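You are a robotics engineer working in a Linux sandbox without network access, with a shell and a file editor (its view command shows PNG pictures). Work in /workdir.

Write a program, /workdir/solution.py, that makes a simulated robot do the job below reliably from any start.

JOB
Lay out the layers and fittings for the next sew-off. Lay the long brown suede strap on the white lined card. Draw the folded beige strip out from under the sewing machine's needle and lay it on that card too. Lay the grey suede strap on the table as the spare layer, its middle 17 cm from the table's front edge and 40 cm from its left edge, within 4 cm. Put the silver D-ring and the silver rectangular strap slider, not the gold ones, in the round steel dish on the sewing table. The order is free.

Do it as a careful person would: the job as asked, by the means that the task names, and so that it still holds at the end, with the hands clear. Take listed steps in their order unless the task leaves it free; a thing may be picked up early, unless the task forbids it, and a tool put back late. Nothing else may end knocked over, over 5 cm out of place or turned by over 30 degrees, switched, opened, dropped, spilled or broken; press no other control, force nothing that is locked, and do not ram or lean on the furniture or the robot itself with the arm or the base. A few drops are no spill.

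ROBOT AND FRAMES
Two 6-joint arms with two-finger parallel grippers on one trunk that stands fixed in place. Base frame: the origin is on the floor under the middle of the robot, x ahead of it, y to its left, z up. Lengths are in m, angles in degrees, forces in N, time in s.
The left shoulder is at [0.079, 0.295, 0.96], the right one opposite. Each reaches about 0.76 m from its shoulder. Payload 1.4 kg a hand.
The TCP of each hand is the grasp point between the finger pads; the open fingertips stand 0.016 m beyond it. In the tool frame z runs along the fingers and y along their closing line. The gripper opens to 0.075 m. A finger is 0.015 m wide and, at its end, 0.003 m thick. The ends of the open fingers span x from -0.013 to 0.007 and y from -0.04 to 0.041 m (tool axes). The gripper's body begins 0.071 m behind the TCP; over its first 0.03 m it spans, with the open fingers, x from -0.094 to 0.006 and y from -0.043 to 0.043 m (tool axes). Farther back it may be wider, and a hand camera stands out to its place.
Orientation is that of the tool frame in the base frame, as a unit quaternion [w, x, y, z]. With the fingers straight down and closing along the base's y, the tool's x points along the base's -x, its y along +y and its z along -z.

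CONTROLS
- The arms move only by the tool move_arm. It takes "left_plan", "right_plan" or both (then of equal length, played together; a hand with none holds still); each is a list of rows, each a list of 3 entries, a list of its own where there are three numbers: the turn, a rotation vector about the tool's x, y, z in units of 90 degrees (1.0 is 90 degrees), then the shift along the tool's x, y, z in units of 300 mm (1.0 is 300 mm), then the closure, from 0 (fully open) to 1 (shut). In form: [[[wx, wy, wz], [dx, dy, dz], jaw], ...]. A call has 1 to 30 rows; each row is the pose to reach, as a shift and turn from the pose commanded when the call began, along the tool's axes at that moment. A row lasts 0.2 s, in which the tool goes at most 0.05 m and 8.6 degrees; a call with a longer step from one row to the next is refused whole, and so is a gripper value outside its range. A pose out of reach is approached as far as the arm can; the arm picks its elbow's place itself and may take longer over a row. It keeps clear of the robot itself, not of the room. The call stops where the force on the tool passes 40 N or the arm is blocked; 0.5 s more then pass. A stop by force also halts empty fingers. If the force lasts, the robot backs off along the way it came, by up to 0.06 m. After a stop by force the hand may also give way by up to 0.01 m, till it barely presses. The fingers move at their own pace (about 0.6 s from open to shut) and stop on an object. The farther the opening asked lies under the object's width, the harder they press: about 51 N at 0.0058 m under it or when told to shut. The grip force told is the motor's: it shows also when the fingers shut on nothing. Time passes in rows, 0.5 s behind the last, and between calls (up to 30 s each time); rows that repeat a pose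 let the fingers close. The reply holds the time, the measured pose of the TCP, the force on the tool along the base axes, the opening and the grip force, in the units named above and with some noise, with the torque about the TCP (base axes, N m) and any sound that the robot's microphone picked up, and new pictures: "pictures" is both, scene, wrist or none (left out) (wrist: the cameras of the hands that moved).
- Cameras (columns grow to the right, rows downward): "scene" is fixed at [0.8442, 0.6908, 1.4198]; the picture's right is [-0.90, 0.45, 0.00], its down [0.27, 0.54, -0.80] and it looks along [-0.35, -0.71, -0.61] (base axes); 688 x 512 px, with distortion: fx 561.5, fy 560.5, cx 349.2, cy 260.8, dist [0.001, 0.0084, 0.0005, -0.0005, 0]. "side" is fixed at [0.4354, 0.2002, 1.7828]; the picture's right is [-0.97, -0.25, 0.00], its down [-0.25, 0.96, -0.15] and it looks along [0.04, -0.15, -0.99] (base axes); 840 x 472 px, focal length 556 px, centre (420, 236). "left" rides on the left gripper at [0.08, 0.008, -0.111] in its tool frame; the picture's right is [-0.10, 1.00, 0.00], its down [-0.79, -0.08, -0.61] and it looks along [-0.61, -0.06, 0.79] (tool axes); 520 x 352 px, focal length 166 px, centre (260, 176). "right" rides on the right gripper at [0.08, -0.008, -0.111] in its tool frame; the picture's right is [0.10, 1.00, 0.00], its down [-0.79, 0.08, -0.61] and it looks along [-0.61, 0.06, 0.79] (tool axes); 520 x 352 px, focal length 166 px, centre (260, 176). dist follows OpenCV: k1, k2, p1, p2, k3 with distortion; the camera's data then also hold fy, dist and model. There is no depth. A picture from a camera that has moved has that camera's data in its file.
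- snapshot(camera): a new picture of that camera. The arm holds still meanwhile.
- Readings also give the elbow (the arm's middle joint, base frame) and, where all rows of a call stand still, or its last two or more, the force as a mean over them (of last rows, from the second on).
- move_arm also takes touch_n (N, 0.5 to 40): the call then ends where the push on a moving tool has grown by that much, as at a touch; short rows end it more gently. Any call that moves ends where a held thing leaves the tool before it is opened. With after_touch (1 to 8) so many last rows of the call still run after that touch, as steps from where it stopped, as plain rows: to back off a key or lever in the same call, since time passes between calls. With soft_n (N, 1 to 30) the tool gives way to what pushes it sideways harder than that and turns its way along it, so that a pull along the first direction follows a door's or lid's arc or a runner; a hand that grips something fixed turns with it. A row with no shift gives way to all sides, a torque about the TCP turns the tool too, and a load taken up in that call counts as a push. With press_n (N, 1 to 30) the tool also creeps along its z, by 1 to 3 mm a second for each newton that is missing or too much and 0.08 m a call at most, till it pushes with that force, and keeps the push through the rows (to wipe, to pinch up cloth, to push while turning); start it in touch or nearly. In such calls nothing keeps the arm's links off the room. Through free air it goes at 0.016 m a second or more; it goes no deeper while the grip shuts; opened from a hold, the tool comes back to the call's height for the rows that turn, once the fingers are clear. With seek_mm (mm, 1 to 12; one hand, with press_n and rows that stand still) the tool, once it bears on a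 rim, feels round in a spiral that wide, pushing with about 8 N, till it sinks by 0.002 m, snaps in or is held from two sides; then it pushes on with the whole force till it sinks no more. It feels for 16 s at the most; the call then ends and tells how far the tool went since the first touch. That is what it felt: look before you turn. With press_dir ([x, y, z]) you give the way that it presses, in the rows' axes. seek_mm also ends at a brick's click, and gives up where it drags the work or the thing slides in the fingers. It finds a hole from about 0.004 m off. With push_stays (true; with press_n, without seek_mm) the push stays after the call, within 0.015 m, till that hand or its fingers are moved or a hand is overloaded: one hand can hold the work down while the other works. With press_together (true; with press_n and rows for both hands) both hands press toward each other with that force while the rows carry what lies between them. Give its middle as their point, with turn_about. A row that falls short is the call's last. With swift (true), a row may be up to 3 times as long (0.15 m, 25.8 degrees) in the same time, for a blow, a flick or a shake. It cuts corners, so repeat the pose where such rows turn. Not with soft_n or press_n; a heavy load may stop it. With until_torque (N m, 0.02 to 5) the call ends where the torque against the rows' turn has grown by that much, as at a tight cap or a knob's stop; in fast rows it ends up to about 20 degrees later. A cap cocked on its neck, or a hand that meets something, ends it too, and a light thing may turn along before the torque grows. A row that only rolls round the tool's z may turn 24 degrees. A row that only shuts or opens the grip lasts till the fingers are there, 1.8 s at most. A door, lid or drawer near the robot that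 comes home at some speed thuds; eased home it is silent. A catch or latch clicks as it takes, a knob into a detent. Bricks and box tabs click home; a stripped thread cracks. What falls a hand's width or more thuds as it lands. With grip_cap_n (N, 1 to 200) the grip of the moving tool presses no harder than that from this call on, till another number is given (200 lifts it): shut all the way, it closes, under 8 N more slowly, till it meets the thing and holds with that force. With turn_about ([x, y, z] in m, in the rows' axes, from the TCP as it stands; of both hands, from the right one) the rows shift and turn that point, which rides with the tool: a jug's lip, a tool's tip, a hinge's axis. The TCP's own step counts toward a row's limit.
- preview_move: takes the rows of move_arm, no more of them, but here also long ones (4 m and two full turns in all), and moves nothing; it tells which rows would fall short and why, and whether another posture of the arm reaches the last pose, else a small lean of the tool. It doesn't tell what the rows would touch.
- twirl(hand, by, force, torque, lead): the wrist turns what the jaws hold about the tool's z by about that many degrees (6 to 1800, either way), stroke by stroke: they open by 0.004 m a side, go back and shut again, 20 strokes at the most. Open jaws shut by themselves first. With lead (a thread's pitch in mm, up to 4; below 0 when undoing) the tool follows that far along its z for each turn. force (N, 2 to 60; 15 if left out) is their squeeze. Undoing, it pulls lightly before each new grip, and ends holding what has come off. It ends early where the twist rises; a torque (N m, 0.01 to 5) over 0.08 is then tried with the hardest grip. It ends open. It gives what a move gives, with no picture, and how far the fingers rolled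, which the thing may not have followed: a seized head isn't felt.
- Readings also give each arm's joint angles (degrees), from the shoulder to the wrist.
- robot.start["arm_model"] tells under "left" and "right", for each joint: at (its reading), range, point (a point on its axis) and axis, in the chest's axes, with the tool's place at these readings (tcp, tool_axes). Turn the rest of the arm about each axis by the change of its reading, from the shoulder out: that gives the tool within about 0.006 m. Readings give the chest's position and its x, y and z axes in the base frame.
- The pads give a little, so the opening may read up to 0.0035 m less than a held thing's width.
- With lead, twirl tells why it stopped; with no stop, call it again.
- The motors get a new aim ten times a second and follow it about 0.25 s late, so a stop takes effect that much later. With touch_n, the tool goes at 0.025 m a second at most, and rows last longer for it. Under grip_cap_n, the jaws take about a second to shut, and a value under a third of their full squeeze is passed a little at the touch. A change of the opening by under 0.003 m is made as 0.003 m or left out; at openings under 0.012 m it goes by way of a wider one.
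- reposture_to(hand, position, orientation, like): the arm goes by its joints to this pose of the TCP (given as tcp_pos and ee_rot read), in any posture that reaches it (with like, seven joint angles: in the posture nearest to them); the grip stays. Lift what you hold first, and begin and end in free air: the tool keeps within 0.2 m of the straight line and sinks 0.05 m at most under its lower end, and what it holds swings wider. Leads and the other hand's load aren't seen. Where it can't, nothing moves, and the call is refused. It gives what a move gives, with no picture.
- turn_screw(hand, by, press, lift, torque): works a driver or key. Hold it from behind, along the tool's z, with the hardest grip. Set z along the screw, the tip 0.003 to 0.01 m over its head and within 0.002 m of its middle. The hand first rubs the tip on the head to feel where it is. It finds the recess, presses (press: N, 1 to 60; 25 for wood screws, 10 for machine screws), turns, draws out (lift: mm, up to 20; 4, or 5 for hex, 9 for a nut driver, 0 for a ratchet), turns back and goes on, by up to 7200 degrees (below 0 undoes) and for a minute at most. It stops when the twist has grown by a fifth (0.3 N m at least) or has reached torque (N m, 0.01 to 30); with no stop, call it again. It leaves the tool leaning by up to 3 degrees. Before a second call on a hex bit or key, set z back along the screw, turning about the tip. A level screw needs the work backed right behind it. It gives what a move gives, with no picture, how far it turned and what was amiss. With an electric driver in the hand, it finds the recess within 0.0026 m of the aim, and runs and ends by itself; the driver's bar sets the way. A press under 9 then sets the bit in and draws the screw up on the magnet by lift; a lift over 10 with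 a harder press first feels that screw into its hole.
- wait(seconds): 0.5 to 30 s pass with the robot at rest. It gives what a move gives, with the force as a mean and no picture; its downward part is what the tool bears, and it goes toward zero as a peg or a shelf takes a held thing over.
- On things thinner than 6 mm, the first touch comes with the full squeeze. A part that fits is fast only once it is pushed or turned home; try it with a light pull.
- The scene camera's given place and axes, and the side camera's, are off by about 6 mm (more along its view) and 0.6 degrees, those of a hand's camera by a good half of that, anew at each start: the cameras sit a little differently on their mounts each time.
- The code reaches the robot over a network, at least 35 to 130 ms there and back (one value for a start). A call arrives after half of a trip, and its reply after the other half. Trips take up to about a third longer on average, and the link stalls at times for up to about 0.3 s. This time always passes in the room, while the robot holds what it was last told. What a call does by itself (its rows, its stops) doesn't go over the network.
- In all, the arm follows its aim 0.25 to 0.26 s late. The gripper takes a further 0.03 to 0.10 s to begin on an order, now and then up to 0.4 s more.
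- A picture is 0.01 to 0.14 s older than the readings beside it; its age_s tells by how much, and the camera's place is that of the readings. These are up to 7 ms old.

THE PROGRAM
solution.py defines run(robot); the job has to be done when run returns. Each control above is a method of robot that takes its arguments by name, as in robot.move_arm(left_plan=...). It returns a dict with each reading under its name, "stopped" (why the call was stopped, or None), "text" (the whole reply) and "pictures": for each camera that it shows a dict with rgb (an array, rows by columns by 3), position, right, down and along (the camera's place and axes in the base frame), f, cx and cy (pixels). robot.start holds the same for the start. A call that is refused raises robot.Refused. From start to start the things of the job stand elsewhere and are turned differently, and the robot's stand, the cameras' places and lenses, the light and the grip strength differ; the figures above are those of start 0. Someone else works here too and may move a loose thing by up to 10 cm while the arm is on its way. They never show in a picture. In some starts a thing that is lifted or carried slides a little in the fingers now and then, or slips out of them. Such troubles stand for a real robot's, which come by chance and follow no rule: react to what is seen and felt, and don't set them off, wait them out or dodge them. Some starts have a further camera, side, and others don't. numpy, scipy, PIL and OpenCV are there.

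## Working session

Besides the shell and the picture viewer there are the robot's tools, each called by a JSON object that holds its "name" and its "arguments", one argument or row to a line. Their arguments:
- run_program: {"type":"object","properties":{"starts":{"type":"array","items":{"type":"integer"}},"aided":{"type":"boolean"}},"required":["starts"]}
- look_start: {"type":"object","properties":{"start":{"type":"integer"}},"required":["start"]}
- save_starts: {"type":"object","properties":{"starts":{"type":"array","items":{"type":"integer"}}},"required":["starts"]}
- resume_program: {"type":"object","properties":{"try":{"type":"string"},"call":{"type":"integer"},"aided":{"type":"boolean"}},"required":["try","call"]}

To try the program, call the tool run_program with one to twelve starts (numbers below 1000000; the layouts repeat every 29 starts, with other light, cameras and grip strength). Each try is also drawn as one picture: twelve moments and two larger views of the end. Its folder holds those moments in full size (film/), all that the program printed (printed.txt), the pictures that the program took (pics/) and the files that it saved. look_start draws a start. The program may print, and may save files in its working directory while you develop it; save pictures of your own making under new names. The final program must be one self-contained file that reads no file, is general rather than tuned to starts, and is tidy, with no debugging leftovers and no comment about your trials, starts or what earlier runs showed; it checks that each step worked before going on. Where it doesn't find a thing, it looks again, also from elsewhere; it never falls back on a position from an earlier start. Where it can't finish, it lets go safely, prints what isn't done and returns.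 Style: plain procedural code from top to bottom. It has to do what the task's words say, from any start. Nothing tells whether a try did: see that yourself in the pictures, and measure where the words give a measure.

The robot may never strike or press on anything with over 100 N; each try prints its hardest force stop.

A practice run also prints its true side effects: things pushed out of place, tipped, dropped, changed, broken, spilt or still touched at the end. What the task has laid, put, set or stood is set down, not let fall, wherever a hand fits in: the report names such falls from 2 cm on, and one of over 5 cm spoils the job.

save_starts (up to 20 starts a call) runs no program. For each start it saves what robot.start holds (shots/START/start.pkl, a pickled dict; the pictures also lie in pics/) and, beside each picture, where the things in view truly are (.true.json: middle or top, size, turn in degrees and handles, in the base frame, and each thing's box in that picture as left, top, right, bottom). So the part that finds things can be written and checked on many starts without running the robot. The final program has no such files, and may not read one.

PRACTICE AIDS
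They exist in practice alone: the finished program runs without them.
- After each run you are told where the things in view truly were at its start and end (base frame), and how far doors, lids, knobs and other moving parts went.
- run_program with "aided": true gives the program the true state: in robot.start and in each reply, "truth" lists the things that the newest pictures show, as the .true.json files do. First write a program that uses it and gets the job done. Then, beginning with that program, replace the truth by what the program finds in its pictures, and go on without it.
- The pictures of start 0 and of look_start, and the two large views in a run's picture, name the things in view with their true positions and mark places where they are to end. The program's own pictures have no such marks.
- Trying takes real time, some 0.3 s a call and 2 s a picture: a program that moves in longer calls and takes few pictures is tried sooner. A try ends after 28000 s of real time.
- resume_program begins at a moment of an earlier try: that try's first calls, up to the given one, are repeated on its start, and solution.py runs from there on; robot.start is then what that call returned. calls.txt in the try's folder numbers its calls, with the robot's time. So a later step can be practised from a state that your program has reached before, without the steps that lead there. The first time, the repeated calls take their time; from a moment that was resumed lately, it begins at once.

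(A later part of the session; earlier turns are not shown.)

{"name": "run_program", "arguments": {
  "starts": [198,200,201,202,203,204,205,206,207,208],
  "aided": true
}}

```text
start 198: the program ran to its end; ended at 357 s after 225 calls; force stops 0; side effects: none; picture: runs/025_start198/film.png
truly, at the start (base frame, m): suede strap middle [0.55, 0.21, 0.761], its own corners [[0.474, 0.227, 0.763], [0.477, 0.182, 0.761], [0.626, 0.193, 0.761], [0.623, 0.238, 0.763]], 100% lying open; job card middle [0.509, 0.089, 0.76], turned 158.0 degrees; folded suede strip middle [0.802, -0.05, 0.83], its own corners [[0.857, -0.031, 0.859], [0.857, -0.069, 0.859], [0.855, -0.069, 0.861], [0.855, -0.032, 0.861]], 45% lying open; suede strap middle [0.531, 0.399, 0.761], its own corners [[0.458, 0.427, 0.763], [0.454, 0.382, 0.761], [0.603, 0.37, 0.761], [0.607, 0.415, 0.763]], 100% lying open; sewing table front top [0.51, -0.15, 0.76], turned -90.0 degrees; D-ring middle [0.406, -0.15, 0.762], turned 93.0 degrees; fittings dish middle [0.539, -0.303, 0.781], turned -146.0 degrees; strap slider middle [0.526, -0.056, 0.762], turned 17.0 degrees; zigzag slider middle [0.751, -0.15, 1.001], slid to 0.0 (shut 0.0, open 0.036)
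truly, at the end (base frame, m): suede strap middle [0.518, 0.11, 0.77], its own corners [[0.457, 0.159, 0.771], [0.441, 0.117, 0.777], [0.578, 0.062, 0.761], [0.594, 0.103, 0.761]], 99% lying open; job card middle [0.511, 0.088, 0.76], turned 159.0 degrees; folded suede strip middle [0.492, 0.073, 0.77], its own corners [[0.554, 0.059, 0.788], [0.535, 0.026, 0.788], [0.534, 0.027, 0.791], [0.553, 0.059, 0.789]], 47% lying open; suede strap middle [0.553, 0.211, 0.765], its own corners [[0.478, 0.232, 0.762], [0.479, 0.187, 0.761], [0.628, 0.19, 0.769], [0.628, 0.235, 0.768]], 100% lying open; sewing table front top [0.51, -0.15, 0.76], turned -90.0 degrees; D-ring middle [0.537, -0.282, 0.776], turned 80.0 degrees; fittings dish middle [0.539, -0.303, 0.781], turned -146.0 degrees; strap slider middle [0.538, -0.327, 0.776], turned 20.0 degrees
truly, parts that move: zigzag slider slides from 0 (shut) to 36 (open) mm: 0 at the start, 0 to 0 on the way, 0 at the end; leather clip jaw turns from 0 (shut) to 28 (open) degrees: -0 at the start, -0 to -0 on the way, -0 at the end; slide plate slides from 0 (shut) to 50 (open) mm: 0 at the start, 0 to 0 on the way, 0 at the end; thread tension dial turns from 0 (shut) to 240 (open) degrees: -0 at the start, -0 to -0 on the way, 0 at the end; needle bar slides from -24 (shut) to 10 (open) mm: -0 at the start, -0 to -0 on the way, -0 at the end; presser foot thumb screw turns from 0 (shut) to 90 (open) degrees: 0 at the start, 0 to 0 on the way, 0 at the end; presser foot slides from 0 (shut) to 12 (open) mm: 11.4 at the start, 11.4 to 11.7 on the way, 11.7 at the end; foot pressure knob turns from 0 (shut) to 180 (open) degrees: 90 at the start, 90 to 90 on the way, 90 at the end
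All is laid out.

start 200: the program ran to its end; ended at 369 s after 225 calls; force stops 0; side effects: none; picture: runs/025_start200/film.png
truly, at the start (base frame, m): suede strap middle [0.5, 0.21, 0.761], its own corners [[0.424, 0.227, 0.763], [0.427, 0.182, 0.761], [0.576, 0.193, 0.761], [0.573, 0.238, 0.763]], 100% lying open; job card middle [0.561, 0.056, 0.76], turned 109.0 degrees; folded suede strip middle [0.752, -0.05, 0.83], its own corners [[0.807, -0.031, 0.859], [0.807, -0.069, 0.859], [0.805, -0.069, 0.861], [0.805, -0.032, 0.861]], 45% lying open; suede strap middle [0.481, 0.399, 0.761], its own corners [[0.408, 0.427, 0.763], [0.404, 0.382, 0.761], [0.553, 0.37, 0.761], [0.557, 0.415, 0.763]], 100% lying open; sewing table front top [0.46, -0.15, 0.76], turned -90.0 degrees; D-ring middle [0.393, -0.005, 0.762], turned 85.0 degrees; fittings dish middle [0.481, -0.255, 0.781], turned -35.0 degrees; strap slider middle [0.48, -0.112, 0.762], turned 102.0 degrees; zigzag slider middle [0.701, -0.15, 1.001], slid to 0.0 (shut 0.0, open 0.036); thread tension dial middle [0.71, -0.088, 0.926], turned to -0.0 degrees (shut 0.0, open 240.0); stitch length dial middle [0.702, -0.272, 0.972], turned to 200.0 degrees (shut 0.0, open 250.0); reverse button middle [0.705, -0.272, 0.917], slid to -0.0 (shut 0.0, open 0.007); drop feed knob middle [0.693, -0.255, 0.832], turned to 0.0 degrees (shut 0.0, open 90.0); doubled suede offcut middle [0.673, 0.225, 0.762], its own corners [[0.729, 0.252, 0.761], [0.733, 0.208, 0.761], [0.724, 0.209, 0.762], [0.719, 0.253, 0.762]], 55% lying open; power switch middle [0.705, -0.282, 0.882], slid to 0.02 (shut 0.0, open 0.02); doubled suede offcut middle [0.689, 0.149, 0.762], its own corners [[0.735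, 0.198, 0.761], [0.754, 0.161, 0.761], [0.749, 0.155, 0.762], [0.73, 0.193, 0.762]], 55% lying open
truly, at the end (base frame, m): suede strap middle [0.546, 0.054, 0.771], its own corners [[0.548, 0.132, 0.777], [0.505, 0.121, 0.767], [0.545, -0.023, 0.761], [0.588, -0.01, 0.768]], 99% lying open; job card middle [0.563, 0.055, 0.76], turned 109.0 degrees; folded suede strip middle [0.586, 0.062, 0.771], its own corners [[0.619, 0.014, 0.797], [0.584, 0.003, 0.796], [0.583, 0.004, 0.796], [0.619, 0.016, 0.798]], 45% lying open; suede strap middle [0.499, 0.213, 0.764], its own corners [[0.425, 0.236, 0.763], [0.424, 0.191, 0.763], [0.573, 0.188, 0.766], [0.574, 0.233, 0.765]], 100% lying open; sewing table front top [0.46, -0.15, 0.76], turned -90.0 degrees; D-ring middle [0.475, -0.234, 0.776], turned 81.0 degrees; fittings dish middle [0.481, -0.255, 0.781], turned -35.0 degrees; strap slider middle [0.476, -0.278, 0.776], turned 100.0 degrees
truly, parts that move: zigzag slider slides from 0 (shut) to 36 (open) mm: 0 at the start, 0 to 0 on the way, 0 at the end; thread tension dial turns from 0 (shut) to 240 (open) degrees: -0 at the start, -0 to -0 on the way, 0 at the end; stitch length dial turns from 0 (shut) to 250 (open) degrees: 200 at the start, 200 to 200 on the way, 200 at the end; reverse button slides from 0 (shut) to 7 (open) mm: -0 at the start, -0 to -0 on the way, -0 at the end; drop feed knob turns from 0 (shut) to 90 (open) degrees: 0 at the start, 0 to 0 on the way, 0 at the end; power switch slides from 0 (shut) to 20 (open) mm: 20 at the start, 20 to 20 on the way, 20 at the end; leather clip jaw turns from 0 (shut) to 28 (open) degrees: -0 at the start, -0 to -0 on the way, -0 at the end; slide plate slides from 0 (shut) to 50 (open) mm: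 0 at the start, 0 to 0 on the way, 0 at the end
All is laid out.

start 201: the program ran to its end; ended at 346 s after 219 calls; force stops 0; side effects: none; picture: runs/025_start201/film.png
truly, at the start (base frame, m): suede strap middle [0.5, 0.21, 0.761], its own corners [[0.424, 0.227, 0.763], [0.427, 0.182, 0.761], [0.576, 0.193, 0.761], [0.573, 0.238, 0.763]], 100% lying open; job card middle [0.492, -0.056, 0.76], turned 146.0 degrees; folded suede strip middle [0.752, -0.05, 0.83], its own corners [[0.807, -0.031, 0.859], [0.807, -0.069, 0.859], [0.805, -0.069, 0.861], [0.805, -0.032, 0.861]], 45% lying open; suede strap middle [0.481, 0.399, 0.761], its own corners [[0.408, 0.427, 0.763], [0.404, 0.382, 0.761], [0.553, 0.37, 0.761], [0.557, 0.415, 0.763]], 100% lying open; sewing table front top [0.46, -0.15, 0.76], turned -90.0 degrees; D-ring middle [0.389, -0.16, 0.762], turned 153.0 degrees; fittings dish middle [0.452, -0.355, 0.781], turned -67.0 degrees; strap slider middle [0.532, -0.216, 0.762], turned 32.0 degrees; zigzag slider middle [0.701, -0.15, 1.001], slid to 0.0 (shut 0.0, open 0.036); stitch length dial middle [0.702, -0.272, 0.972], turned to 200.0 degrees (shut 0.0, open 250.0); thread tension dial middle [0.71, -0.088, 0.926], turned to -0.0 degrees (shut 0.0, open 240.0); reverse button middle [0.705, -0.272, 0.917], slid to -0.0 (shut 0.0, open 0.007); doubled suede offcut middle [0.673, 0.225, 0.762], its own corners [[0.729, 0.252, 0.761], [0.733, 0.208, 0.761], [0.724, 0.209, 0.762], [0.719, 0.253, 0.762]], 55% lying open; doubled suede offcut middle [0.689, 0.149, 0.762], its own corners [[0.735, 0.198, 0.761], [0.754, 0.161, 0.761], [0.749, 0.155, 0.762], [0.73, 0.193, 0.762]], 55% lying open; drop feed knob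 middle [0.693, -0.255, 0.832], turned to 0.0 degrees (shut 0.0, open 90.0); power switch middle [0.705, -0.282, 0.882], slid to 0.02 (shut 0.0, open 0.02)
truly, at the end (base frame, m): suede strap middle [0.501, -0.035, 0.767], its own corners [[0.455, 0.027, 0.761], [0.428, -0.009, 0.761], [0.548, -0.097, 0.766], [0.574, -0.061, 0.769]], 100% lying open; job card middle [0.494, -0.057, 0.76], turned 146.0 degrees; folded suede strip middle [0.483, -0.079, 0.771], its own corners [[0.541, -0.093, 0.797], [0.521, -0.124, 0.797], [0.518, -0.125, 0.797], [0.539, -0.093, 0.797]], 45% lying open; suede strap middle [0.497, 0.212, 0.767], its own corners [[0.422, 0.232, 0.763], [0.424, 0.187, 0.761], [0.571, 0.191, 0.771], [0.57, 0.236, 0.769]], 100% lying open; sewing table front top [0.46, -0.15, 0.76], turned -90.0 degrees; D-ring middle [0.451, -0.416, 0.776], turned 148.0 degrees; fittings dish middle [0.453, -0.441, 0.781], turned -67.0 degrees; strap slider middle [0.449, -0.46, 0.776], turned 30.0 degrees; stitch length dial middle [0.702, -0.272, 0.972], turned to 200.0 degrees (shut 0.0, open 250.0)
truly, parts that move: zigzag slider slides from 0 (shut) to 36 (open) mm: 0 at the start, 0 to 0 on the way, 0 at the end; stitch length dial turns from 0 (shut) to 250 (open) degrees: 200 at the start, 200 to 200 on the way, 200 at the end; thread tension dial turns from 0 (shut) to 240 (open) degrees: -0 at the start, -0 to -0 on the way, 0 at the end; reverse button slides from 0 (shut) to 7 (open) mm: -0 at the start, -0 to -0 on the way, -0 at the end; drop feed knob turns from 0 (shut) to 90 (open) degrees: 0 at the start, 0 to 0 on the way, 0 at the end; power switch slides from 0 (shut) to 20 (open) mm: 20 at the start, 20 to 20 on the way, 20 at the end;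 leather clip jaw turns from 0 (shut) to 28 (open) degrees: -0 at the start, -0 to -0 on the way, -0 at the end; slide plate slides from 0 (shut) to 50 (open) mm: 0 at the start, 0 to 0 on the way, 0 at the end
All is laid out.

start 202: the program ran to its end; ended at 343 s after 221 calls; force stops 0; side effects: none; picture: runs/025_start202/film.png
truly, at the start (base frame, m): suede strap middle [0.5, 0.21, 0.761], its own corners [[0.424, 0.227, 0.763], [0.427, 0.182, 0.761], [0.576, 0.193, 0.761], [0.573, 0.238, 0.763]], 100% lying open; job card middle [0.463, -0.003, 0.76], turned 112.0 degrees; folded suede strip middle [0.752, -0.05, 0.83], its own corners [[0.807, -0.031, 0.859], [0.807, -0.069, 0.859], [0.805, -0.069, 0.861], [0.805, -0.032, 0.861]], 45% lying open; suede strap middle [0.481, 0.399, 0.761], its own corners [[0.408, 0.427, 0.763], [0.404, 0.382, 0.761], [0.553, 0.37, 0.761], [0.557, 0.415, 0.763]], 100% lying open; sewing table front top [0.46, -0.15, 0.76], turned -90.0 degrees; D-ring middle [0.393, -0.187, 0.762], turned -67.0 degrees; fittings dish middle [0.512, -0.313, 0.781], turned -146.0 degrees; strap slider middle [0.394, -0.116, 0.762], turned 167.0 degrees; zigzag slider middle [0.701, -0.15, 1.001], slid to 0.0 (shut 0.0, open 0.036); stitch length dial middle [0.702, -0.272, 0.972], turned to 200.0 degrees (shut 0.0, open 250.0); thread tension dial middle [0.71, -0.088, 0.926], turned to -0.0 degrees (shut 0.0, open 240.0); reverse button middle [0.705, -0.272, 0.917], slid to -0.0 (shut 0.0, open 0.007); drop feed knob middle [0.693, -0.255, 0.832], turned to 0.0 degrees (shut 0.0, open 90.0); power switch middle [0.705, -0.282, 0.882], slid to 0.02 (shut 0.0, open 0.02)
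truly, at the end (base frame, m): suede strap middle [0.485, 0.006, 0.767], its own corners [[0.483, 0.083, 0.761], [0.44, 0.069, 0.761], [0.488, -0.072, 0.767], [0.53, -0.057, 0.769]], 100% lying open; job card middle [0.462, 0.0, 0.76], turned 111.0 degrees; folded suede strip middle [0.44, -0.008, 0.771], its own corners [[0.403, 0.038, 0.796], [0.438, 0.051, 0.796], [0.437, 0.05, 0.797], [0.402, 0.036, 0.796]], 45% lying open; suede strap middle [0.499, 0.218, 0.767], its own corners [[0.424, 0.239, 0.761], [0.425, 0.194, 0.761], [0.573, 0.197, 0.771], [0.573, 0.241, 0.77]], 100% lying open; sewing table front top [0.46, -0.15, 0.76], turned -90.0 degrees; D-ring middle [0.509, -0.291, 0.776], turned -71.0 degrees; fittings dish middle [0.512, -0.313, 0.781], turned -146.0 degrees; strap slider middle [0.509, -0.334, 0.776], turned -170.0 degrees
truly, parts that move: zigzag slider slides from 0 (shut) to 36 (open) mm: 0 at the start, 0 to 0 on the way, 0 at the end; stitch length dial turns from 0 (shut) to 250 (open) degrees: 200 at the start, 200 to 200 on the way, 200 at the end; thread tension dial turns from 0 (shut) to 240 (open) degrees: -0 at the start, -0 to -0 on the way, 0 at the end; reverse button slides from 0 (shut) to 7 (open) mm: -0 at the start, -0 to -0 on the way, -0 at the end; drop feed knob turns from 0 (shut) to 90 (open) degrees: 0 at the start, 0 to 0 on the way, 0 at the end; power switch slides from 0 (shut) to 20 (open) mm: 20 at the start, 20 to 20 on the way, 20 at the end; leather clip jaw turns from 0 (shut) to 28 (open) degrees: -0 at the start, -0 to -0 on the way, -0 at the end; slide plate slides from 0 (shut) to 50 (open) mm: 0 at the start, 0 to 0 on the way, 0 at the end
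All is laid out.

start 203: the program ran to its end; ended at 359 s after 230 calls; force stops 0; side effects: none; picture: runs/025_start203/film.png
truly, at the start (base frame, m): suede strap middle [0.5, 0.21, 0.761], its own corners [[0.424, 0.227, 0.763], [0.427, 0.182, 0.761], [0.576, 0.193, 0.761], [0.573, 0.238, 0.763]], 100% lying open; job card middle [0.551, 0.086, 0.76], turned -1.0 degrees; folded suede strip middle [0.752, -0.05, 0.83], its own corners [[0.807, -0.031, 0.859], [0.807, -0.069, 0.859], [0.805, -0.069, 0.861], [0.805, -0.032, 0.861]], 45% lying open; suede strap middle [0.481, 0.399, 0.761], its own corners [[0.408, 0.427, 0.763], [0.404, 0.382, 0.761], [0.553, 0.37, 0.761], [0.557, 0.415, 0.763]], 100% lying open; sewing table front top [0.46, -0.15, 0.76], turned -90.0 degrees; D-ring middle [0.381, -0.021, 0.762], turned 131.0 degrees; fittings dish middle [0.466, -0.144, 0.781], turned 1.0 degrees; strap slider middle [0.467, 0.015, 0.762], turned 148.0 degrees; doubled suede offcut middle [0.673, 0.225, 0.762], its own corners [[0.729, 0.252, 0.761], [0.733, 0.208, 0.761], [0.724, 0.209, 0.762], [0.719, 0.253, 0.762]], 55% lying open; doubled suede offcut middle [0.678, 0.295, 0.762], its own corners [[0.74, 0.332, 0.761], [0.75, 0.293, 0.761], [0.739, 0.287, 0.762], [0.731, 0.326, 0.762]], 56% lying open; doubled suede offcut middle [0.689, 0.149, 0.762], its own corners [[0.735, 0.198, 0.761], [0.754, 0.161, 0.761], [0.749, 0.155, 0.762], [0.73, 0.193, 0.762]], 55% lying open; zigzag slider middle [0.701, -0.15, 1.001], slid to 0.0 (shut 0.0, open 0.036)
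truly, at the end (base frame, m): suede strap middle [0.551, 0.107, 0.767], its own corners [[0.478, 0.132, 0.761], [0.476, 0.087, 0.761], [0.625, 0.083, 0.766], [0.626, 0.127, 0.769]], 100% lying open; job card middle [0.551, 0.084, 0.76], turned -1.0 degrees; folded suede strip middle [0.548, 0.065, 0.77], its own corners [[0.604, 0.082, 0.796], [0.603, 0.045, 0.796], [0.602, 0.046, 0.797], [0.603, 0.083, 0.797]], 46% lying open; suede strap middle [0.499, 0.21, 0.767], its own corners [[0.424, 0.231, 0.762], [0.426, 0.186, 0.761], [0.573, 0.19, 0.77], [0.572, 0.234, 0.769]], 98% lying open; sewing table front top [0.46, -0.15, 0.76], turned -90.0 degrees; D-ring middle [0.568, -0.138, 0.776], turned 91.0 degrees; fittings dish middle [0.566, -0.16, 0.781], turned 0.0 degrees; strap slider middle [0.563, -0.185, 0.776], turned 150.0 degrees; stitch length dial middle [0.702, -0.272, 0.972], turned to 200.0 degrees (shut 0.0, open 250.0)
truly, parts that move: zigzag slider slides from 0 (shut) to 36 (open) mm: 0 at the start, 0 to 0 on the way, 0 at the end; stitch length dial turns from 0 (shut) to 250 (open) degrees: 200 at the start, 200 to 200 on the way, 200 at the end; leather clip jaw turns from 0 (shut) to 28 (open) degrees: -0 at the start, -0 to -0 on the way, -0 at the end; slide plate slides from 0 (shut) to 50 (open) mm: 0 at the start, 0 to 0 on the way, 0 at the end; thread tension dial turns from 0 (shut) to 240 (open) degrees: -0 at the start, -0 to -0 on the way, 0 at the end; presser foot thumb screw turns from 0 (shut) to 90 (open) degrees: 0 at the start, 0 to 0 on the way, 0 at the end; presser foot slides from 0 (shut) to 12 (open) mm: 11.4 at the start, 11.4 to 11.7 on the way, 11.7 at the end; thread take-up lever turns from -25 (shut) to 60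 (open) degrees: 0 at the start, 0 to 0.1 on the way, 0.1 at the end
All is laid out.

start 204: the program ran to its end; ended at 963 s after 685 calls; force stops 0; side effects: none; picture: runs/025_start204/film.png
truly, at the start (base frame, m): suede strap middle [0.5, 0.21, 0.761], its own corners [[0.424, 0.227, 0.763], [0.427, 0.182, 0.761], [0.576, 0.193, 0.761], [0.573, 0.238, 0.763]], 100% lying open; job card middle [0.461, 0.071, 0.76], turned -52.0 degrees; folded suede strip middle [0.752, -0.05, 0.83], its own corners [[0.807, -0.031, 0.859], [0.807, -0.069, 0.859], [0.805, -0.069, 0.861], [0.805, -0.032, 0.861]], 45% lying open; suede strap middle [0.481, 0.399, 0.761], its own corners [[0.408, 0.427, 0.763], [0.404, 0.382, 0.761], [0.553, 0.37, 0.761], [0.557, 0.415, 0.763]], 100% lying open; sewing table front top [0.46, -0.15, 0.76], turned -90.0 degrees; D-ring middle [0.507, -0.076, 0.762], turned -89.0 degrees; fittings dish middle [0.531, -0.426, 0.781], turned -161.0 degrees; strap slider middle [0.556, -0.268, 0.762], turned -37.0 degrees; zigzag slider middle [0.701, -0.15, 1.001], slid to 0.0 (shut 0.0, open 0.036); stitch length dial middle [0.702, -0.272, 0.972], turned to 200.0 degrees (shut 0.0, open 250.0); thread tension dial middle [0.71, -0.088, 0.926], turned to -0.0 degrees (shut 0.0, open 240.0); reverse button middle [0.705, -0.272, 0.917], slid to -0.0 (shut 0.0, open 0.007); drop feed knob middle [0.693, -0.255, 0.832], turned to 0.0 degrees (shut 0.0, open 90.0); power switch middle [0.705, -0.282, 0.882], slid to 0.02 (shut 0.0, open 0.02); bobbin winder latch middle [0.729, -0.274, 1.051], slid to 0.0 (shut 0.0, open 0.008)
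truly, at the end (base frame, m): suede strap middle [0.507, 0.113, 0.767], its own corners [[0.47, 0.181, 0.762], [0.438, 0.149, 0.761], [0.546, 0.046, 0.765], [0.576, 0.079, 0.768]], 100% lying open; job card middle [0.458, 0.07, 0.76], turned -52.0 degrees; folded suede strip middle [0.418, 0.051, 0.773], its own corners [[0.37, 0.083, 0.796], [0.399, 0.106, 0.799], [0.392, 0.096, 0.811], [0.363, 0.074, 0.801]], 45% lying open; suede strap middle [0.493, 0.21, 0.765], its own corners [[0.42, 0.235, 0.762], [0.418, 0.19, 0.761], [0.567, 0.185, 0.768], [0.569, 0.23, 0.767]], 100% lying open; sewing table front top [0.46, -0.15, 0.76], turned -90.0 degrees; D-ring middle [0.523, -0.397, 0.776], turned -100.0 degrees; fittings dish middle [0.531, -0.426, 0.781], turned -161.0 degrees; strap slider middle [0.535, -0.444, 0.776], turned -40.0 degrees
truly, parts that move: zigzag slider slides from 0 (shut) to 36 (open) mm: 0 at the start, 0 to 0 on the way, 0 at the end; stitch length dial turns from 0 (shut) to 250 (open) degrees: 200 at the start, 200 to 200 on the way, 200 at the end; thread tension dial turns from 0 (shut) to 240 (open) degrees: -0 at the start, -0 to -0 on the way, 0 at the end; reverse button slides from 0 (shut) to 7 (open) mm: -0 at the start, -0 to -0 on the way, -0 at the end; drop feed knob turns from 0 (shut) to 90 (open) degrees: 0 at the start, 0 to 0 on the way, 0 at the end; power switch slides from 0 (shut) to 20 (open) mm: 20 at the start, 20 to 20 on the way, 20 at the end; bobbin winder latch slides from 0 (shut) to 8 (open) mm: 0 at the start, 0 to 0 on the way, 0 at the end; leather clip jaw turns from 0 (shut) to 28 (open) degrees: -0 at the start, -0 to -0 on the way, -0 at the end
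Mishap: the fingers missed the D-ring.
Mishap: the left hand doesn't get to its pose.
Mishap: the left hand doesn't get to its pose.
Mishap: the left hand doesn't get to its pose.
Mishap: the left hand doesn't get to its pose.
Mishap: the left hand doesn't get to its pose.
Mishap: the left hand doesn't get to its pose.
Mishap: the left hand doesn't get to its pose.
Mishap: the left hand doesn't get to its pose.
Mishap: the left hand doesn't get to its pose.
Mishap: the left hand doesn't get to its pose.
Mishap: the left hand doesn't get to its pose.
Mishap: the left hand doesn't get to its pose.
Mishap: the left hand doesn't get to its pose.
Mishap: the left hand doesn't get to its pose.
Mishap: the left hand doesn't get to its pose.
Mishap: the left hand doesn't get to its pose.
Mishap: the left hand doesn't get to its pose.
Mishap: the left hand doesn't get to its pose.
Mishap: the left hand doesn't get to its pose.
Mishap: the left hand doesn't get to its pose.
Mishap: the left hand doesn't get to its pose.
Mishap: the left hand doesn't get to its pose.
Mishap: the left hand doesn't get to its pose.
Mishap: the left hand doesn't get to its pose.
Not done: beige strip, brown strap.

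start 205: the program ran to its end; ended at 389 s after 246 calls; force stops 0; side effects: none; picture: runs/025_start205/film.png
truly, at the start (base frame, m): suede strap middle [0.55, 0.21, 0.761], its own corners [[0.474, 0.227, 0.763], [0.477, 0.182, 0.761], [0.626, 0.193, 0.761], [0.623, 0.238, 0.763]], 100% lying open; job card middle [0.621, 0.034, 0.76], turned -164.0 degrees; folded suede strip middle [0.802, -0.05, 0.83], its own corners [[0.857, -0.031, 0.859], [0.857, -0.069, 0.859], [0.855, -0.069, 0.861], [0.855, -0.032, 0.861]], 45% lying open; suede strap middle [0.531, 0.399, 0.761], its own corners [[0.458, 0.427, 0.763], [0.454, 0.382, 0.761], [0.603, 0.37, 0.761], [0.607, 0.415, 0.763]], 100% lying open; sewing table front top [0.51, -0.15, 0.76], turned -90.0 degrees; D-ring middle [0.41, -0.103, 0.762], turned -141.0 degrees; fittings dish middle [0.506, -0.243, 0.781], turned -89.0 degrees; strap slider middle [0.486, 0.089, 0.762], turned 118.0 degrees
truly, at the end (base frame, m): suede strap middle [0.61, 0.055, 0.763], its own corners [[0.532, 0.063, 0.766], [0.541, 0.019, 0.761], [0.687, 0.046, 0.762], [0.679, 0.091, 0.763]], 100% lying open; job card middle [0.624, 0.034, 0.76], turned -165.0 degrees; folded suede strip middle [0.631, 0.014, 0.77], its own corners [[0.682, 0.044, 0.797], [0.69, 0.007, 0.797], [0.688, 0.006, 0.797], [0.681, 0.043, 0.797]], 45% lying open; suede strap middle [0.545, 0.211, 0.765], its own corners [[0.47, 0.231, 0.762], [0.472, 0.186, 0.761], [0.621, 0.191, 0.768], [0.619, 0.235, 0.767]], 100% lying open; sewing table front top [0.51, -0.15, 0.76], turned -90.0 degrees; D-ring middle [0.504, -0.22, 0.776], turned -139.0 degrees; fittings dish middle [0.506, -0.243, 0.781], turned -89.0 degrees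; strap slider middle [0.501, -0.265, 0.776], turned 130.0 degrees
truly, parts that move: leather clip jaw turns from 0 (shut) to 28 (open) degrees: -0 at the start, -0 to -0 on the way, -0 at the end; slide plate slides from 0 (shut) to 50 (open) mm: 0 at the start, 0 to 0 on the way, 0 at the end; thread tension dial turns from 0 (shut) to 240 (open) degrees: -0 at the start, -0 to -0 on the way, 0 at the end; needle bar slides from -24 (shut) to 10 (open) mm: -0 at the start, -0 to -0 on the way, -0 at the end; presser foot thumb screw turns from 0 (shut) to 90 (open) degrees: 0 at the start, 0 to 0 on the way, 0 at the end; presser foot slides from 0 (shut) to 12 (open) mm: 11.4 at the start, 11.4 to 11.7 on the way, 11.7 at the end; zigzag slider slides from 0 (shut) to 36 (open) mm: 0 at the start, 0 to 0 on the way, 0 at the end; stitch length dial turns from 0 (shut) to 250 (open) degrees: 200 at the start, 200 to 200 on the way, 200 at the end
Mishap: the fingers missed the brown strap.
All is laid out.

start 206: the program ran to its end; ended at 414 s after 261 calls; force stops 0; side effects: none; picture: runs/025_start206/film.png
truly, at the start (base frame, m): suede strap middle [0.45, 0.21, 0.761], its own corners [[0.374, 0.227, 0.763], [0.377, 0.182, 0.761], [0.526, 0.193, 0.761], [0.523, 0.238, 0.763]], 100% lying open; job card middle [0.425, -0.006, 0.76], turned -53.0 degrees; folded suede strip middle [0.702, -0.05, 0.83], its own corners [[0.757, -0.031, 0.859], [0.757, -0.069, 0.859], [0.755, -0.069, 0.861], [0.755, -0.032, 0.861]], 45% lying open; suede strap middle [0.431, 0.399, 0.761], its own corners [[0.358, 0.427, 0.763], [0.354, 0.382, 0.761], [0.503, 0.37, 0.761], [0.507, 0.415, 0.763]], 100% lying open; sewing table front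 top [0.41, -0.15, 0.76], turned -90.0 degrees; D-ring middle [0.344, -0.162, 0.762], turned -164.0 degrees; fittings dish middle [0.488, -0.346, 0.781], turned 83.0 degrees; strap slider middle [0.429, -0.225, 0.762], turned -70.0 degrees; zigzag slider middle [0.651, -0.15, 1.001], slid to 0.0 (shut 0.0, open 0.036); thread tension dial middle [0.66, -0.088, 0.926], turned to -0.0 degrees (shut 0.0, open 240.0); stitch length dial middle [0.652, -0.272, 0.972], turned to 200.0 degrees (shut 0.0, open 250.0); reverse button middle [0.655, -0.272, 0.917], slid to -0.0 (shut 0.0, open 0.007); drop feed knob middle [0.643, -0.255, 0.832], turned to 0.0 degrees (shut 0.0, open 90.0); power switch middle [0.655, -0.282, 0.882], slid to 0.02 (shut 0.0, open 0.02); doubled suede offcut middle [0.623, 0.225, 0.762], its own corners [[0.679, 0.252, 0.761], [0.683, 0.208, 0.761], [0.674, 0.209, 0.762], [0.669, 0.253, 0.762]], 55% lying open; doubled suede offcut middle [0.639, 0.149, 0.762], its own corners [[0.685, 0.198, 0.761], [0.704, 0.161, 0.761], [0.699, 0.155, 0.762], [0.68, 0.193, 0.762]], 55% lying open
truly, at the end (base frame, m): suede strap middle [0.442, 0.008, 0.766], its own corners [[0.419, 0.083, 0.761], [0.382, 0.058, 0.761], [0.466, -0.065, 0.766], [0.503, -0.04, 0.769]], 100% lying open; job card middle [0.423, -0.007, 0.76], turned -53.0 degrees; folded suede strip middle [0.405, -0.019, 0.77], its own corners [[0.354, 0.022, 0.783], [0.385, 0.043, 0.783], [0.385, 0.042, 0.784], [0.354, 0.02, 0.784]], 46% lying open; suede strap middle [0.445, 0.215, 0.767], its own corners [[0.371, 0.237, 0.762], [0.372, 0.192, 0.761], [0.52, 0.193, 0.77], [0.52, 0.237, 0.769]], 98% lying open; sewing table front top [0.41, -0.15, 0.76], turned -90.0 degrees; D-ring middle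 [0.487, -0.323, 0.776], turned -150.0 degrees; fittings dish middle [0.488, -0.346, 0.781], turned 83.0 degrees; strap slider middle [0.488, -0.367, 0.776], turned -69.0 degrees; stitch length dial middle [0.652, -0.272, 0.972], turned to 200.0 degrees (shut 0.0, open 250.0); reverse button middle [0.655, -0.272, 0.917], slid to -0.0 (shut 0.0, open 0.007); suede brush middle [0.6, -0.65, 0.776], turned -10.0 degrees; hand wheel middle [0.7, -0.343, 0.99], turned to -0.1 degrees (shut 0.0, open 360.0); speed pedal middle [0.658, -0.51, 0.793], turned to -0.0 degrees (shut 0.0, open 10.0); power switch middle [0.655, -0.282, 0.882], slid to 0.02 (shut 0.0, open 0.02); bobbin winder latch middle [0.679, -0.274, 1.051], slid to 0.0 (shut 0.0, open 0.008); doubled suede offcut middle [0.628, 0.295, 0.762], its own corners [[0.69, 0.332, 0.761], [0.7, 0.293, 0.761], [0.689, 0.287, 0.762], [0.681, 0.326, 0.762]], 56% lying open
truly, parts that move: zigzag slider slides from 0 (shut) to 36 (open) mm: 0 at the start, 0 to 0 on the way, 0 at the end; thread tension dial turns from 0 (shut) to 240 (open) degrees: -0 at the start, -0 to -0 on the way, 0 at the end; stitch length dial turns from 0 (shut) to 250 (open) degrees: 200 at the start, 200 to 200 on the way, 200 at the end; reverse button slides from 0 (shut) to 7 (open) mm: -0 at the start, -0 to -0 on the way, -0 at the end; drop feed knob turns from 0 (shut) to 90 (open) degrees: 0 at the start, 0 to 0 on the way, 0 at the end; power switch slides from 0 (shut) to 20 (open) mm: 20 at the start, 20 to 20 on the way, 20 at the end; hand wheel turns from 0 (shut) to 360 (open) degrees: -0 at the start, -0.1 to -0 on the way, -0.1 at the end; speed pedal turns from 0 (shut) to 10 (open) degrees: -0 at the start, -0 to -0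 on the way, -0 at the end
Mishap: the fingers missed the D-ring.
All is laid out.

start 207: the program ran to its end; ended at 384 s after 231 calls; force stops 0; side effects: none; picture: runs/025_start207/film.png
truly, at the start (base frame, m): suede strap middle [0.55, 0.26, 0.761], its own corners [[0.474, 0.277, 0.763], [0.477, 0.232, 0.761], [0.626, 0.243, 0.761], [0.623, 0.288, 0.763]], 100% lying open; job card middle [0.605, 0.054, 0.76], turned 111.0 degrees; folded suede strip middle [0.802, 0.001, 0.83], its own corners [[0.857, 0.019, 0.859], [0.857, -0.018, 0.859], [0.855, -0.019, 0.861], [0.855, 0.019, 0.861]], 45% lying open; suede strap middle [0.53, 0.449, 0.761], its own corners [[0.458, 0.477, 0.763], [0.454, 0.432, 0.761], [0.603, 0.421, 0.761], [0.607, 0.465, 0.763]], 100% lying open; sewing table front top [0.51, -0.1, 0.76], turned -90.0 degrees; D-ring middle [0.395, -0.188, 0.762], turned -82.0 degrees; fittings dish middle [0.582, -0.149, 0.781], turned -3.0 degrees; strap slider middle [0.51, -0.043, 0.762], turned 164.0 degrees
truly, at the end (base frame, m): suede strap middle [0.623, 0.069, 0.766], its own corners [[0.62, 0.146, 0.762], [0.577, 0.132, 0.761], [0.627, -0.009, 0.765], [0.669, 0.007, 0.77]], 100% lying open; job card middle [0.606, 0.052, 0.76], turned 111.0 degrees; folded suede strip middle [0.582, 0.041, 0.772], its own corners [[0.624, -0.005, 0.79], [0.589, -0.021, 0.79], [0.587, -0.02, 0.8], [0.621, -0.006, 0.798]], 47% lying open; suede strap middle [0.549, 0.262, 0.767], its own corners [[0.475, 0.285, 0.761], [0.475, 0.24, 0.761], [0.623, 0.238, 0.771], [0.624, 0.283, 0.77]], 99% lying open; sewing table front top [0.51, -0.1, 0.76], turned -90.0 degrees; D-ring middle [0.582, -0.125, 0.776], turned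 -78.0 degrees; fittings dish middle [0.582, -0.149, 0.781], turned -3.0 degrees; strap slider middle [0.586, -0.168, 0.776], turned 159.0 degrees
truly, parts that move: slide plate slides from 0 (shut) to 50 (open) mm: 0 at the start, 0 to 0 on the way, 0 at the end; leather clip jaw turns from 0 (shut) to 28 (open) degrees: -0 at the start, -0 to -0 on the way, -0 at the end; thread tension dial turns from 0 (shut) to 240 (open) degrees: -0 at the start, -0 to -0 on the way, 0 at the end; presser foot thumb screw turns from 0 (shut) to 90 (open) degrees: 0 at the start, 0 to 0 on the way, 0 at the end; presser foot slides from 0 (shut) to 12 (open) mm: 11.4 at the start, 11.4 to 11.7 on the way, 11.7 at the end; zigzag slider slides from 0 (shut) to 36 (open) mm: 0 at the start, 0 to 0 on the way, 0 at the end; foot pressure knob turns from 0 (shut) to 180 (open) degrees: 90 at the start, 90 to 90 on the way, 90 at the end; drop feed knob turns from 0 (shut) to 90 (open) degrees: 0 at the start, 0 to 0 on the way, 0 at the end
All is laid out.

start 208: the program ran to its end; ended at 354 s after 225 calls; force stops 0; side effects: none; picture: runs/025_start208/film.png
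truly, at the start (base frame, m): suede strap middle [0.5, 0.16, 0.761], its own corners [[0.424, 0.177, 0.763], [0.427, 0.132, 0.761], [0.576, 0.143, 0.761], [0.573, 0.188, 0.763]], 100% lying open; job card middle [0.423, -0.004, 0.76], turned -26.0 degrees; folded suede strip middle [0.752, -0.1, 0.83], its own corners [[0.807, -0.081, 0.859], [0.807, -0.119, 0.859], [0.805, -0.119, 0.861], [0.805, -0.082, 0.861]], 45% lying open; suede strap middle [0.481, 0.349, 0.761], its own corners [[0.408, 0.377, 0.763], [0.404, 0.332, 0.761], [0.553, 0.32, 0.761], [0.557, 0.365, 0.763]], 100% lying open; sewing table front top [0.46, -0.2, 0.76], turned -90.0 degrees; D-ring middle [0.363, -0.288, 0.762], turned 147.0 degrees; fittings dish middle [0.49, -0.307, 0.781], turned -156.0 degrees; strap slider middle [0.466, -0.13, 0.762], turned 25.0 degrees; zigzag slider middle [0.701, -0.2, 1.001], slid to 0.0 (shut 0.0, open 0.036); thread tension dial middle [0.71, -0.138, 0.926], turned to -0.0 degrees (shut 0.0, open 240.0); doubled suede offcut middle [0.673, 0.175, 0.762], its own corners [[0.729, 0.202, 0.761], [0.733, 0.158, 0.761], [0.724, 0.159, 0.762], [0.719, 0.203, 0.762]], 55% lying open; stitch length dial middle [0.702, -0.322, 0.972], turned to 200.0 degrees (shut 0.0, open 250.0); doubled suede offcut middle [0.689, 0.099, 0.762], its own corners [[0.735, 0.148, 0.761], [0.754, 0.111, 0.761], [0.749, 0.105, 0.762], [0.73, 0.143, 0.762]], 55% lying open; reverse button middle [0.705, -0.322, 0.917], slid to -0.0 (shut 0.0, open 0.007)
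truly, at the end (base frame, m): suede strap middle [0.429, 0.014, 0.77], its own corners [[0.377, 0.072, 0.761], [0.354, 0.033, 0.761], [0.481, -0.043, 0.777], [0.504, -0.005, 0.772]], 99% lying open; job card middle [0.423, -0.004, 0.76], turned -26.0 degrees; folded suede strip middle [0.405, -0.02, 0.772], its own corners [[0.474, -0.03, 0.776], [0.458, -0.064, 0.777], [0.451, -0.062, 0.799], [0.467, -0.028, 0.797]], 48% lying open; suede strap middle [0.5, 0.167, 0.767], its own corners [[0.426, 0.188, 0.761], [0.427, 0.143, 0.761], [0.575, 0.146, 0.771], [0.574, 0.19, 0.77]], 100% lying open; sewing table front top [0.46, -0.2, 0.76], turned -90.0 degrees; D-ring middle [0.499, -0.231, 0.776], turned 143.0 degrees; fittings dish middle [0.498, -0.258, 0.781], turned -155.0 degrees; strap slider middle [0.502, -0.276, 0.776], turned 30.0 degrees; stitch length dial middle [0.702, -0.322, 0.972], turned to 200.0 degrees (shut 0.0, open 250.0); reverse button middle [0.705, -0.322, 0.917], slid to -0.0 (shut 0.0, open 0.007); power switch middle [0.705, -0.332, 0.882], slid to 0.02 (shut 0.0, open 0.02)
truly, parts that move: zigzag slider slides from 0 (shut) to 36 (open) mm: 0 at the start, 0 to 0 on the way, 0 at the end; thread tension dial turns from 0 (shut) to 240 (open) degrees: -0 at the start, -0 to -0 on the way, 0 at the end; stitch length dial turns from 0 (shut) to 250 (open) degrees: 200 at the start, 200 to 200 on the way, 200 at the end; reverse button slides from 0 (shut) to 7 (open) mm: -0 at the start, -0 to -0 on the way, -0 at the end; power switch slides from 0 (shut) to 20 (open) mm: 20 at the start, 20 to 20 on the way, 20 at the end; leather clip jaw turns from 0 (shut) to 28 (open) degrees: -0 at the start, -0 to -0 on the way, -0 at the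 end; slide plate slides from 0 (shut) to 50 (open) mm: 0 at the start, 0 to 0 on the way, 0 at the end; presser foot thumb screw turns from 0 (shut) to 90 (open) degrees: 0 at the start, 0 to 0 on the way, 0 at the end
All is laid out.
```

```bash
cd /workdir/dev; python3 score.py 025; grep -v "  find" ../runs/025_start204/say.txt | cut -c1-150 | sed -n 1,90p
```

```text
025_start198 bro: strip 9,9 card 2/1° | gre: strip 12,21 brown 1,-23 card 2/1° | end: strip 12,21 brown 1,-23 card 2/1°
025_start200 bro: strip 0,-25 card 1/0° | gre: strip -1,-24 brown 5,16 card 2/0° | end: strip -1,-24 brown 5,16 card 2/0°
025_start201 bro: strip -2,14 card 2/0° | gre: strip -3,24 brown 6,-22 card 2/0° | end: strip -3,24 brown 6,-22 card 2/0°
025_start202 bro: strip 0,16 card 3/0° | gre: strip 0,23 brown -3,-24 card 3/0° | end: strip 0,23 brown -3,-24 card 3/0°
025_start203 bro: strip -4,-19 card 1/0° | gre: strip -3,-19 brown 0,23 card 1/0° | end: strip -3,-19 brown 0,23 card 1/0°
025_start204 bro: strip -10,-43 card 3/0° | bro: strip -10,-43 card 3/0° | bro: strip -10,-43 card 3/0° | bro: strip -10,-43 card 3/0° | bro: strip -10,-43 card 3/0° | bro: strip -10,-43 card 3/0° | gre: strip -10,-43 brown -4,65 card 3/0° | end: strip -10,-43 brown -4,65 card 3/0°
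025_start205 bro: strip 0,17 card 1/0° | bro: strip 0,17 card 1/0° | gre: strip -2,21 brown 8,-24 card 3/0° | end: strip -2,21 brown 8,-24 card 3/0°
025_start206 bro: strip 7,-14 card 1/0° | gre: strip -1,-22 brown -1,24 card 2/0° | end: strip -1,-22 brown -1,24 card 2/0°
025_start207 bro: strip -4,18 card 1/0° | gre: strip -2,26 brown 10,-22 card 2/0° | end: strip -2,26 brown 10,-22 card 2/0°
025_start208 bro: strip 1,-9 card 0/0° | gre: strip -9,-22 brown -2,19 card 0/0° | end: strip -9,-22 brown -2,19 card 0/0°
36 miss 0.47
36 strip end [ 0.6873 -0.048  -0.0049] 0.7903348827215438 [ 0.362 -0.662]
36 {'card': array([0.46 , 0.073, 2.233]), 'brown strap': array([0.499, 0.212, 0.071]), 'grey strap': array([0.479, 0.403, 3.03 ]), 'D-ring': array([ 0
36 ===== D-ring
36 pinch D-ring right cost 0.0 tilt 5 offset 0.000
39 pinch D-ring right cost 0.0 tilt 5 offset 0.000
47 touch [ 0.0023  0.0015 -0.004 ] 1 0.004
48 gap 0.0 37.0 [ 0.0023  0.004  -0.0041]
48 PRINT Mishap: the fingers missed the D-ring.
61 ===== D-ring
61 pinch D-ring right cost 0.0 tilt 5 offset 0.000
64 pinch D-ring right cost 0.0 tilt 5 offset 0.000
72 touch [-0.0005 -0.0008 -0.0017] 1 0.006
73 gap 0.03 51.0 [ 0.002   0.0025 -0.0022]
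75 lay cost 0.0 tilt 5 heading 350
89 touch [-0.0039  0.0017 -0.0053] 0 0.001
91 release 0.03 [-0.0036  0.0008 -0.0043]
97   in dish D-ring (array([ 0.52 , -0.4  ,  4.498]), 0.8)
97 ===== strap slider
97 pinch strap slider right cost 0.0 tilt 10 offset -0.000
100 pinch strap slider right cost 0.0 tilt 10 offset -0.000
108 touch [-0.0033 -0.0005 -0.0048] 1 0.003
109 gap 0.0297 51.1 [ 0.0023  0.0008 -0.0043]
112 lay cost 0.0 tilt 10 heading 320
126 touch [ 0.0035 -0.0012 -0.0051] 0 0.005
127 release 0.0297 [ 0.0042 -0.0006  0.0014]
133   in dish strap slider (array([ 0.533, -0.447,  2.404]), 0.67)
133 ===== beige strip
133 pinch beige strip right cost 0.1 tilt 64 offset -0.051
142 touch [ 0.0019  0.0005 -0.0004] 1 0.009
143 gap 0.0366 6.2 [ 0.0028  0.0001 -0.0003]
147 drawn 0.0327 [-0.0689  0.0015  0.0061]
150 pinch beige strip right cost 0.3 tilt 40 offset -0.029
156 touch [-0.0065 -0.0035 -0.02  ] 0 -0.015
157 gap 0.0051 51.0 [-0.0006 -0.0006 -0.0045]
160 lay cost 0.5 tilt 40 heading 127
165 SHORT ['right hand out of reach, approached as far as the arm can: row 2 (row 2: joint 4 at its end (1 is at the shoulder); short by 0.012 m and 1
176 touch [-0.0016  0.0002 -0.    ] 1 0.025
177 release 0.0048 [-0.0297 -0.016   0.0124]
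179 SHORT ['right hand out of reach, approached as far as the arm can: row 3 (row 3: joint 4 at its end (1 is at the shoulder); short by 0.005 m and 1
180 SHORT ['right hand out of reach, approached as far as the arm can: row 2 (row 2: joint 4 at its end (1 is at the shoulder); short by 0.007 m and 0
181 SHORT ['right hand out of reach, approached as far as the arm can: row 2 (row 2: joint 4 at its end (1 is at the shoulder); short by 0.008 m and 0
182 SHORT ['right hand out of reach, approached as far as the arm can: row 2 (row 2: joint 4 at its end (1 is at the shoulder); short by 0.011 m and 0
185 SHORT ['left hand out of reach, approached as far as the arm can: row 14 (row 14: the arm would meet the other arm; short by 0.014 m and 1.0 degre
186 SHORT ['left hand out of reach, approached as far as the arm can: row 1 (row 1: the arm would meet the other arm; short by 0.026 m and 2.0 degrees
187 SHORT ['left hand out of reach, approached as far as the arm can: row 1 (row 1: the arm would meet the other arm; short by 0.024 m and 2.0 degrees
188 SHORT ['left hand out of reach, approached as far as the arm can: row 1 (row 1: the arm would meet the other arm; short by 0.003 m and 0.0 degrees
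189 SHORT ['left hand out of reach, approached as far as the arm can: row 1 (row 1: the arm would meet the other arm; short by 0.004 m and 0.0 degrees
190 SHORT ['left hand out of reach, approached as far as the arm can: row 1 (row 1: the arm would meet the other arm; short by 0.003 m and 0.0 degrees
191 SHORT ['left hand out of reach, approached as far as the arm can: row 1 (row 1: the arm would meet the other arm; short by 0.004 m and 0.0 degrees
191 PRINT Mishap: the left hand doesn't get to its pose.
192 SHORT ['left hand out of reach, approached as far as the arm can: row 2 (row 2: the arm would meet the other arm; short by 0.004 m and 3.0 degrees
193 SHORT ['left hand out of reach, approached as far as the arm can: row 2 (row 2: the arm would meet the other arm; short by 0.005 m and 4.0 degrees
194 SHORT ['left hand out of reach, approached as far as the arm can: row 2 (row 2: the arm would meet the other arm; short by 0.006 m and 5.0 degrees
195 SHORT ['left hand out of reach, approached as far as the arm can: row 3 (row 3: the arm would meet the other arm; short by 0.005 m and 5.0 degrees
196 SHORT ['left hand out of reach, approached as far as the arm can: row 3 (row 3: the arm would meet the other arm; short by 0.005 m and 4.0 degrees
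197 SHORT ['left hand out of reach, approached as far as the arm can: row 3 (row 3: the arm would meet the other arm; short by 0.006 m and 5.0 degrees
198 SHORT ['left hand out of reach, approached as far as the arm can: row 3 (row 3: the arm would meet the other arm; short by 0.005 m and 5.0 degrees
198 PRINT Mishap: the left hand doesn't get to its pose.
199 SHORT ['left hand out of reach, approached as far as the arm can: row 2 (row 2: the arm would meet the other arm; short by 0.003 m and 4.0 degrees
200 SHORT ['left hand out of reach, approached as far as the arm can: row 2 (row 2: the arm would meet the other arm; short by 0.003 m and 4.0 degrees
201 SHORT ['left hand out of reach, approached as far as the arm can: row 2 (row 2: the arm would meet the other arm; short by 0.003 m and 4.0 degrees
202 SHORT ['left hand out of reach, approached as far as the arm can: row 3 (row 3: the arm would meet the other arm; short by 0.003 m and 4.0 degrees
203 SHORT ['left hand out of reach, approached as far as the arm can: row 3 (row 3: the arm would meet the other arm; short by 0.003 m and 4.0 degrees
204 SHORT ['left hand out of reach, approached as far as the arm can: row 3 (row 3: the arm would meet the other arm; short by 0.004 m and 4.0 degrees
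205 SHORT ['left hand out of reach, approached as far as the arm can: row 3 (row 3: the arm would meet the other arm; short by 0.004 m and 4.0 degrees
205 PRINT Mishap: the left hand doesn't get to its pose.
205 ===== beige strip
205 pinch beige strip left cost 1.2 tilt 5 offset -0.040
206 SHORT ['left hand out of reach, approached as far as the arm can: row 2 (row 2: the arm would meet the other arm; short by 0.006 m and 4.0 degrees
207 SHORT ['left hand out of reach, approached as far as the arm can: row 2 (row 2: the arm would meet the other arm; short by 0.006 m and 4.0 degrees
208 SHORT ['left hand out of reach, approached as far as the arm can: row 2 (row 2: the arm would meet the other arm; short by 0.006 m and 4.0 degrees
209 SHORT ['left hand out of reach, approached as far as the arm can: row 3 (row 3: the arm would meet the other arm; short by 0.006 m and 4.0 degrees
210 SHORT ['left hand out of reach, approached as far as the arm can: row 2 (row 2: the arm would meet the other arm; short by 0.003 m and 2.0 degrees
211 SHORT ['left hand out of reach, approached as far as the arm can: row 3 (row 3: the arm would meet the other arm; short by 0.005 m and 4.0 degrees
212 SHORT ['left hand out of reach, approached as far as the arm can: row 2 (row 2: the arm would meet the other arm; short by 0.003 m and 2.0 degrees
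212 PRINT Mishap: the left hand doesn't get to its pose.
218 SHORT ['left hand out of reach, approached as far as the arm can: row 14 (row 14: the arm would meet the other arm; short by 0.014 m and 1.0 degre
219 SHORT ['left hand out of reach, approached as far as the arm can: row 1 (row 1: the arm would meet the other arm; short by 0.015 m and 2.0 degrees
220 SHORT ['left hand out of reach, approached as far as the arm can: row 1 (row 1: the arm would meet the other arm; short by 0.016 m and 2.0 degrees
221 SHORT ['left hand out of reach, approached as far as the arm can: row 1 (row 1: the arm would meet the other arm; short by 0.004 m and 1.0 degrees
222 SHORT ['left hand out of reach, approached as far as the arm can: row 1 (row 1: the arm would meet the other arm; short by 0.004 m and 1.0 degrees
223 SHORT ['left hand out of reach, approached as far as the arm can: row 1 (row 1: the arm would meet the other arm; short by 0.003 m and 1.0 degrees
224 SHORT ['left hand out of reach, approached as far as the arm can: row 1 (row 1: the arm would meet the other arm; short by 0.005 m and 1.0 degrees
230 SHORT ['left hand out of reach, approached as far as the arm can: row 4 (row 4: the arm would meet the other arm; short by 0.002 m and 7.0 degrees
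231 SHORT ['left hand out of reach, approached as far as the arm can: row 3 (row 3: the arm would meet the other arm; short by 0.001 m and 4.0 degrees
232 SHORT ['left hand out of reach, approached as far as the arm can: row 3 (row 3: the arm would meet the other arm; short by 0.001 m and 5.0 degrees
233 SHORT ['left hand out of reach, approached as far as the arm can: row 4 (row 4: the arm would meet the other arm; short by 0.001 m and 4.0 degrees
234 SHORT ['left hand out of reach, approached as far as the arm can: row 4 (row 4: the arm would meet the other arm; short by 0.001 m and 4.0 degrees
235 SHORT ['left hand out of reach, approached as far as the arm can: row 4 (row 4: the arm would meet the other arm; short by 0.001 m and 4.0 degrees
```

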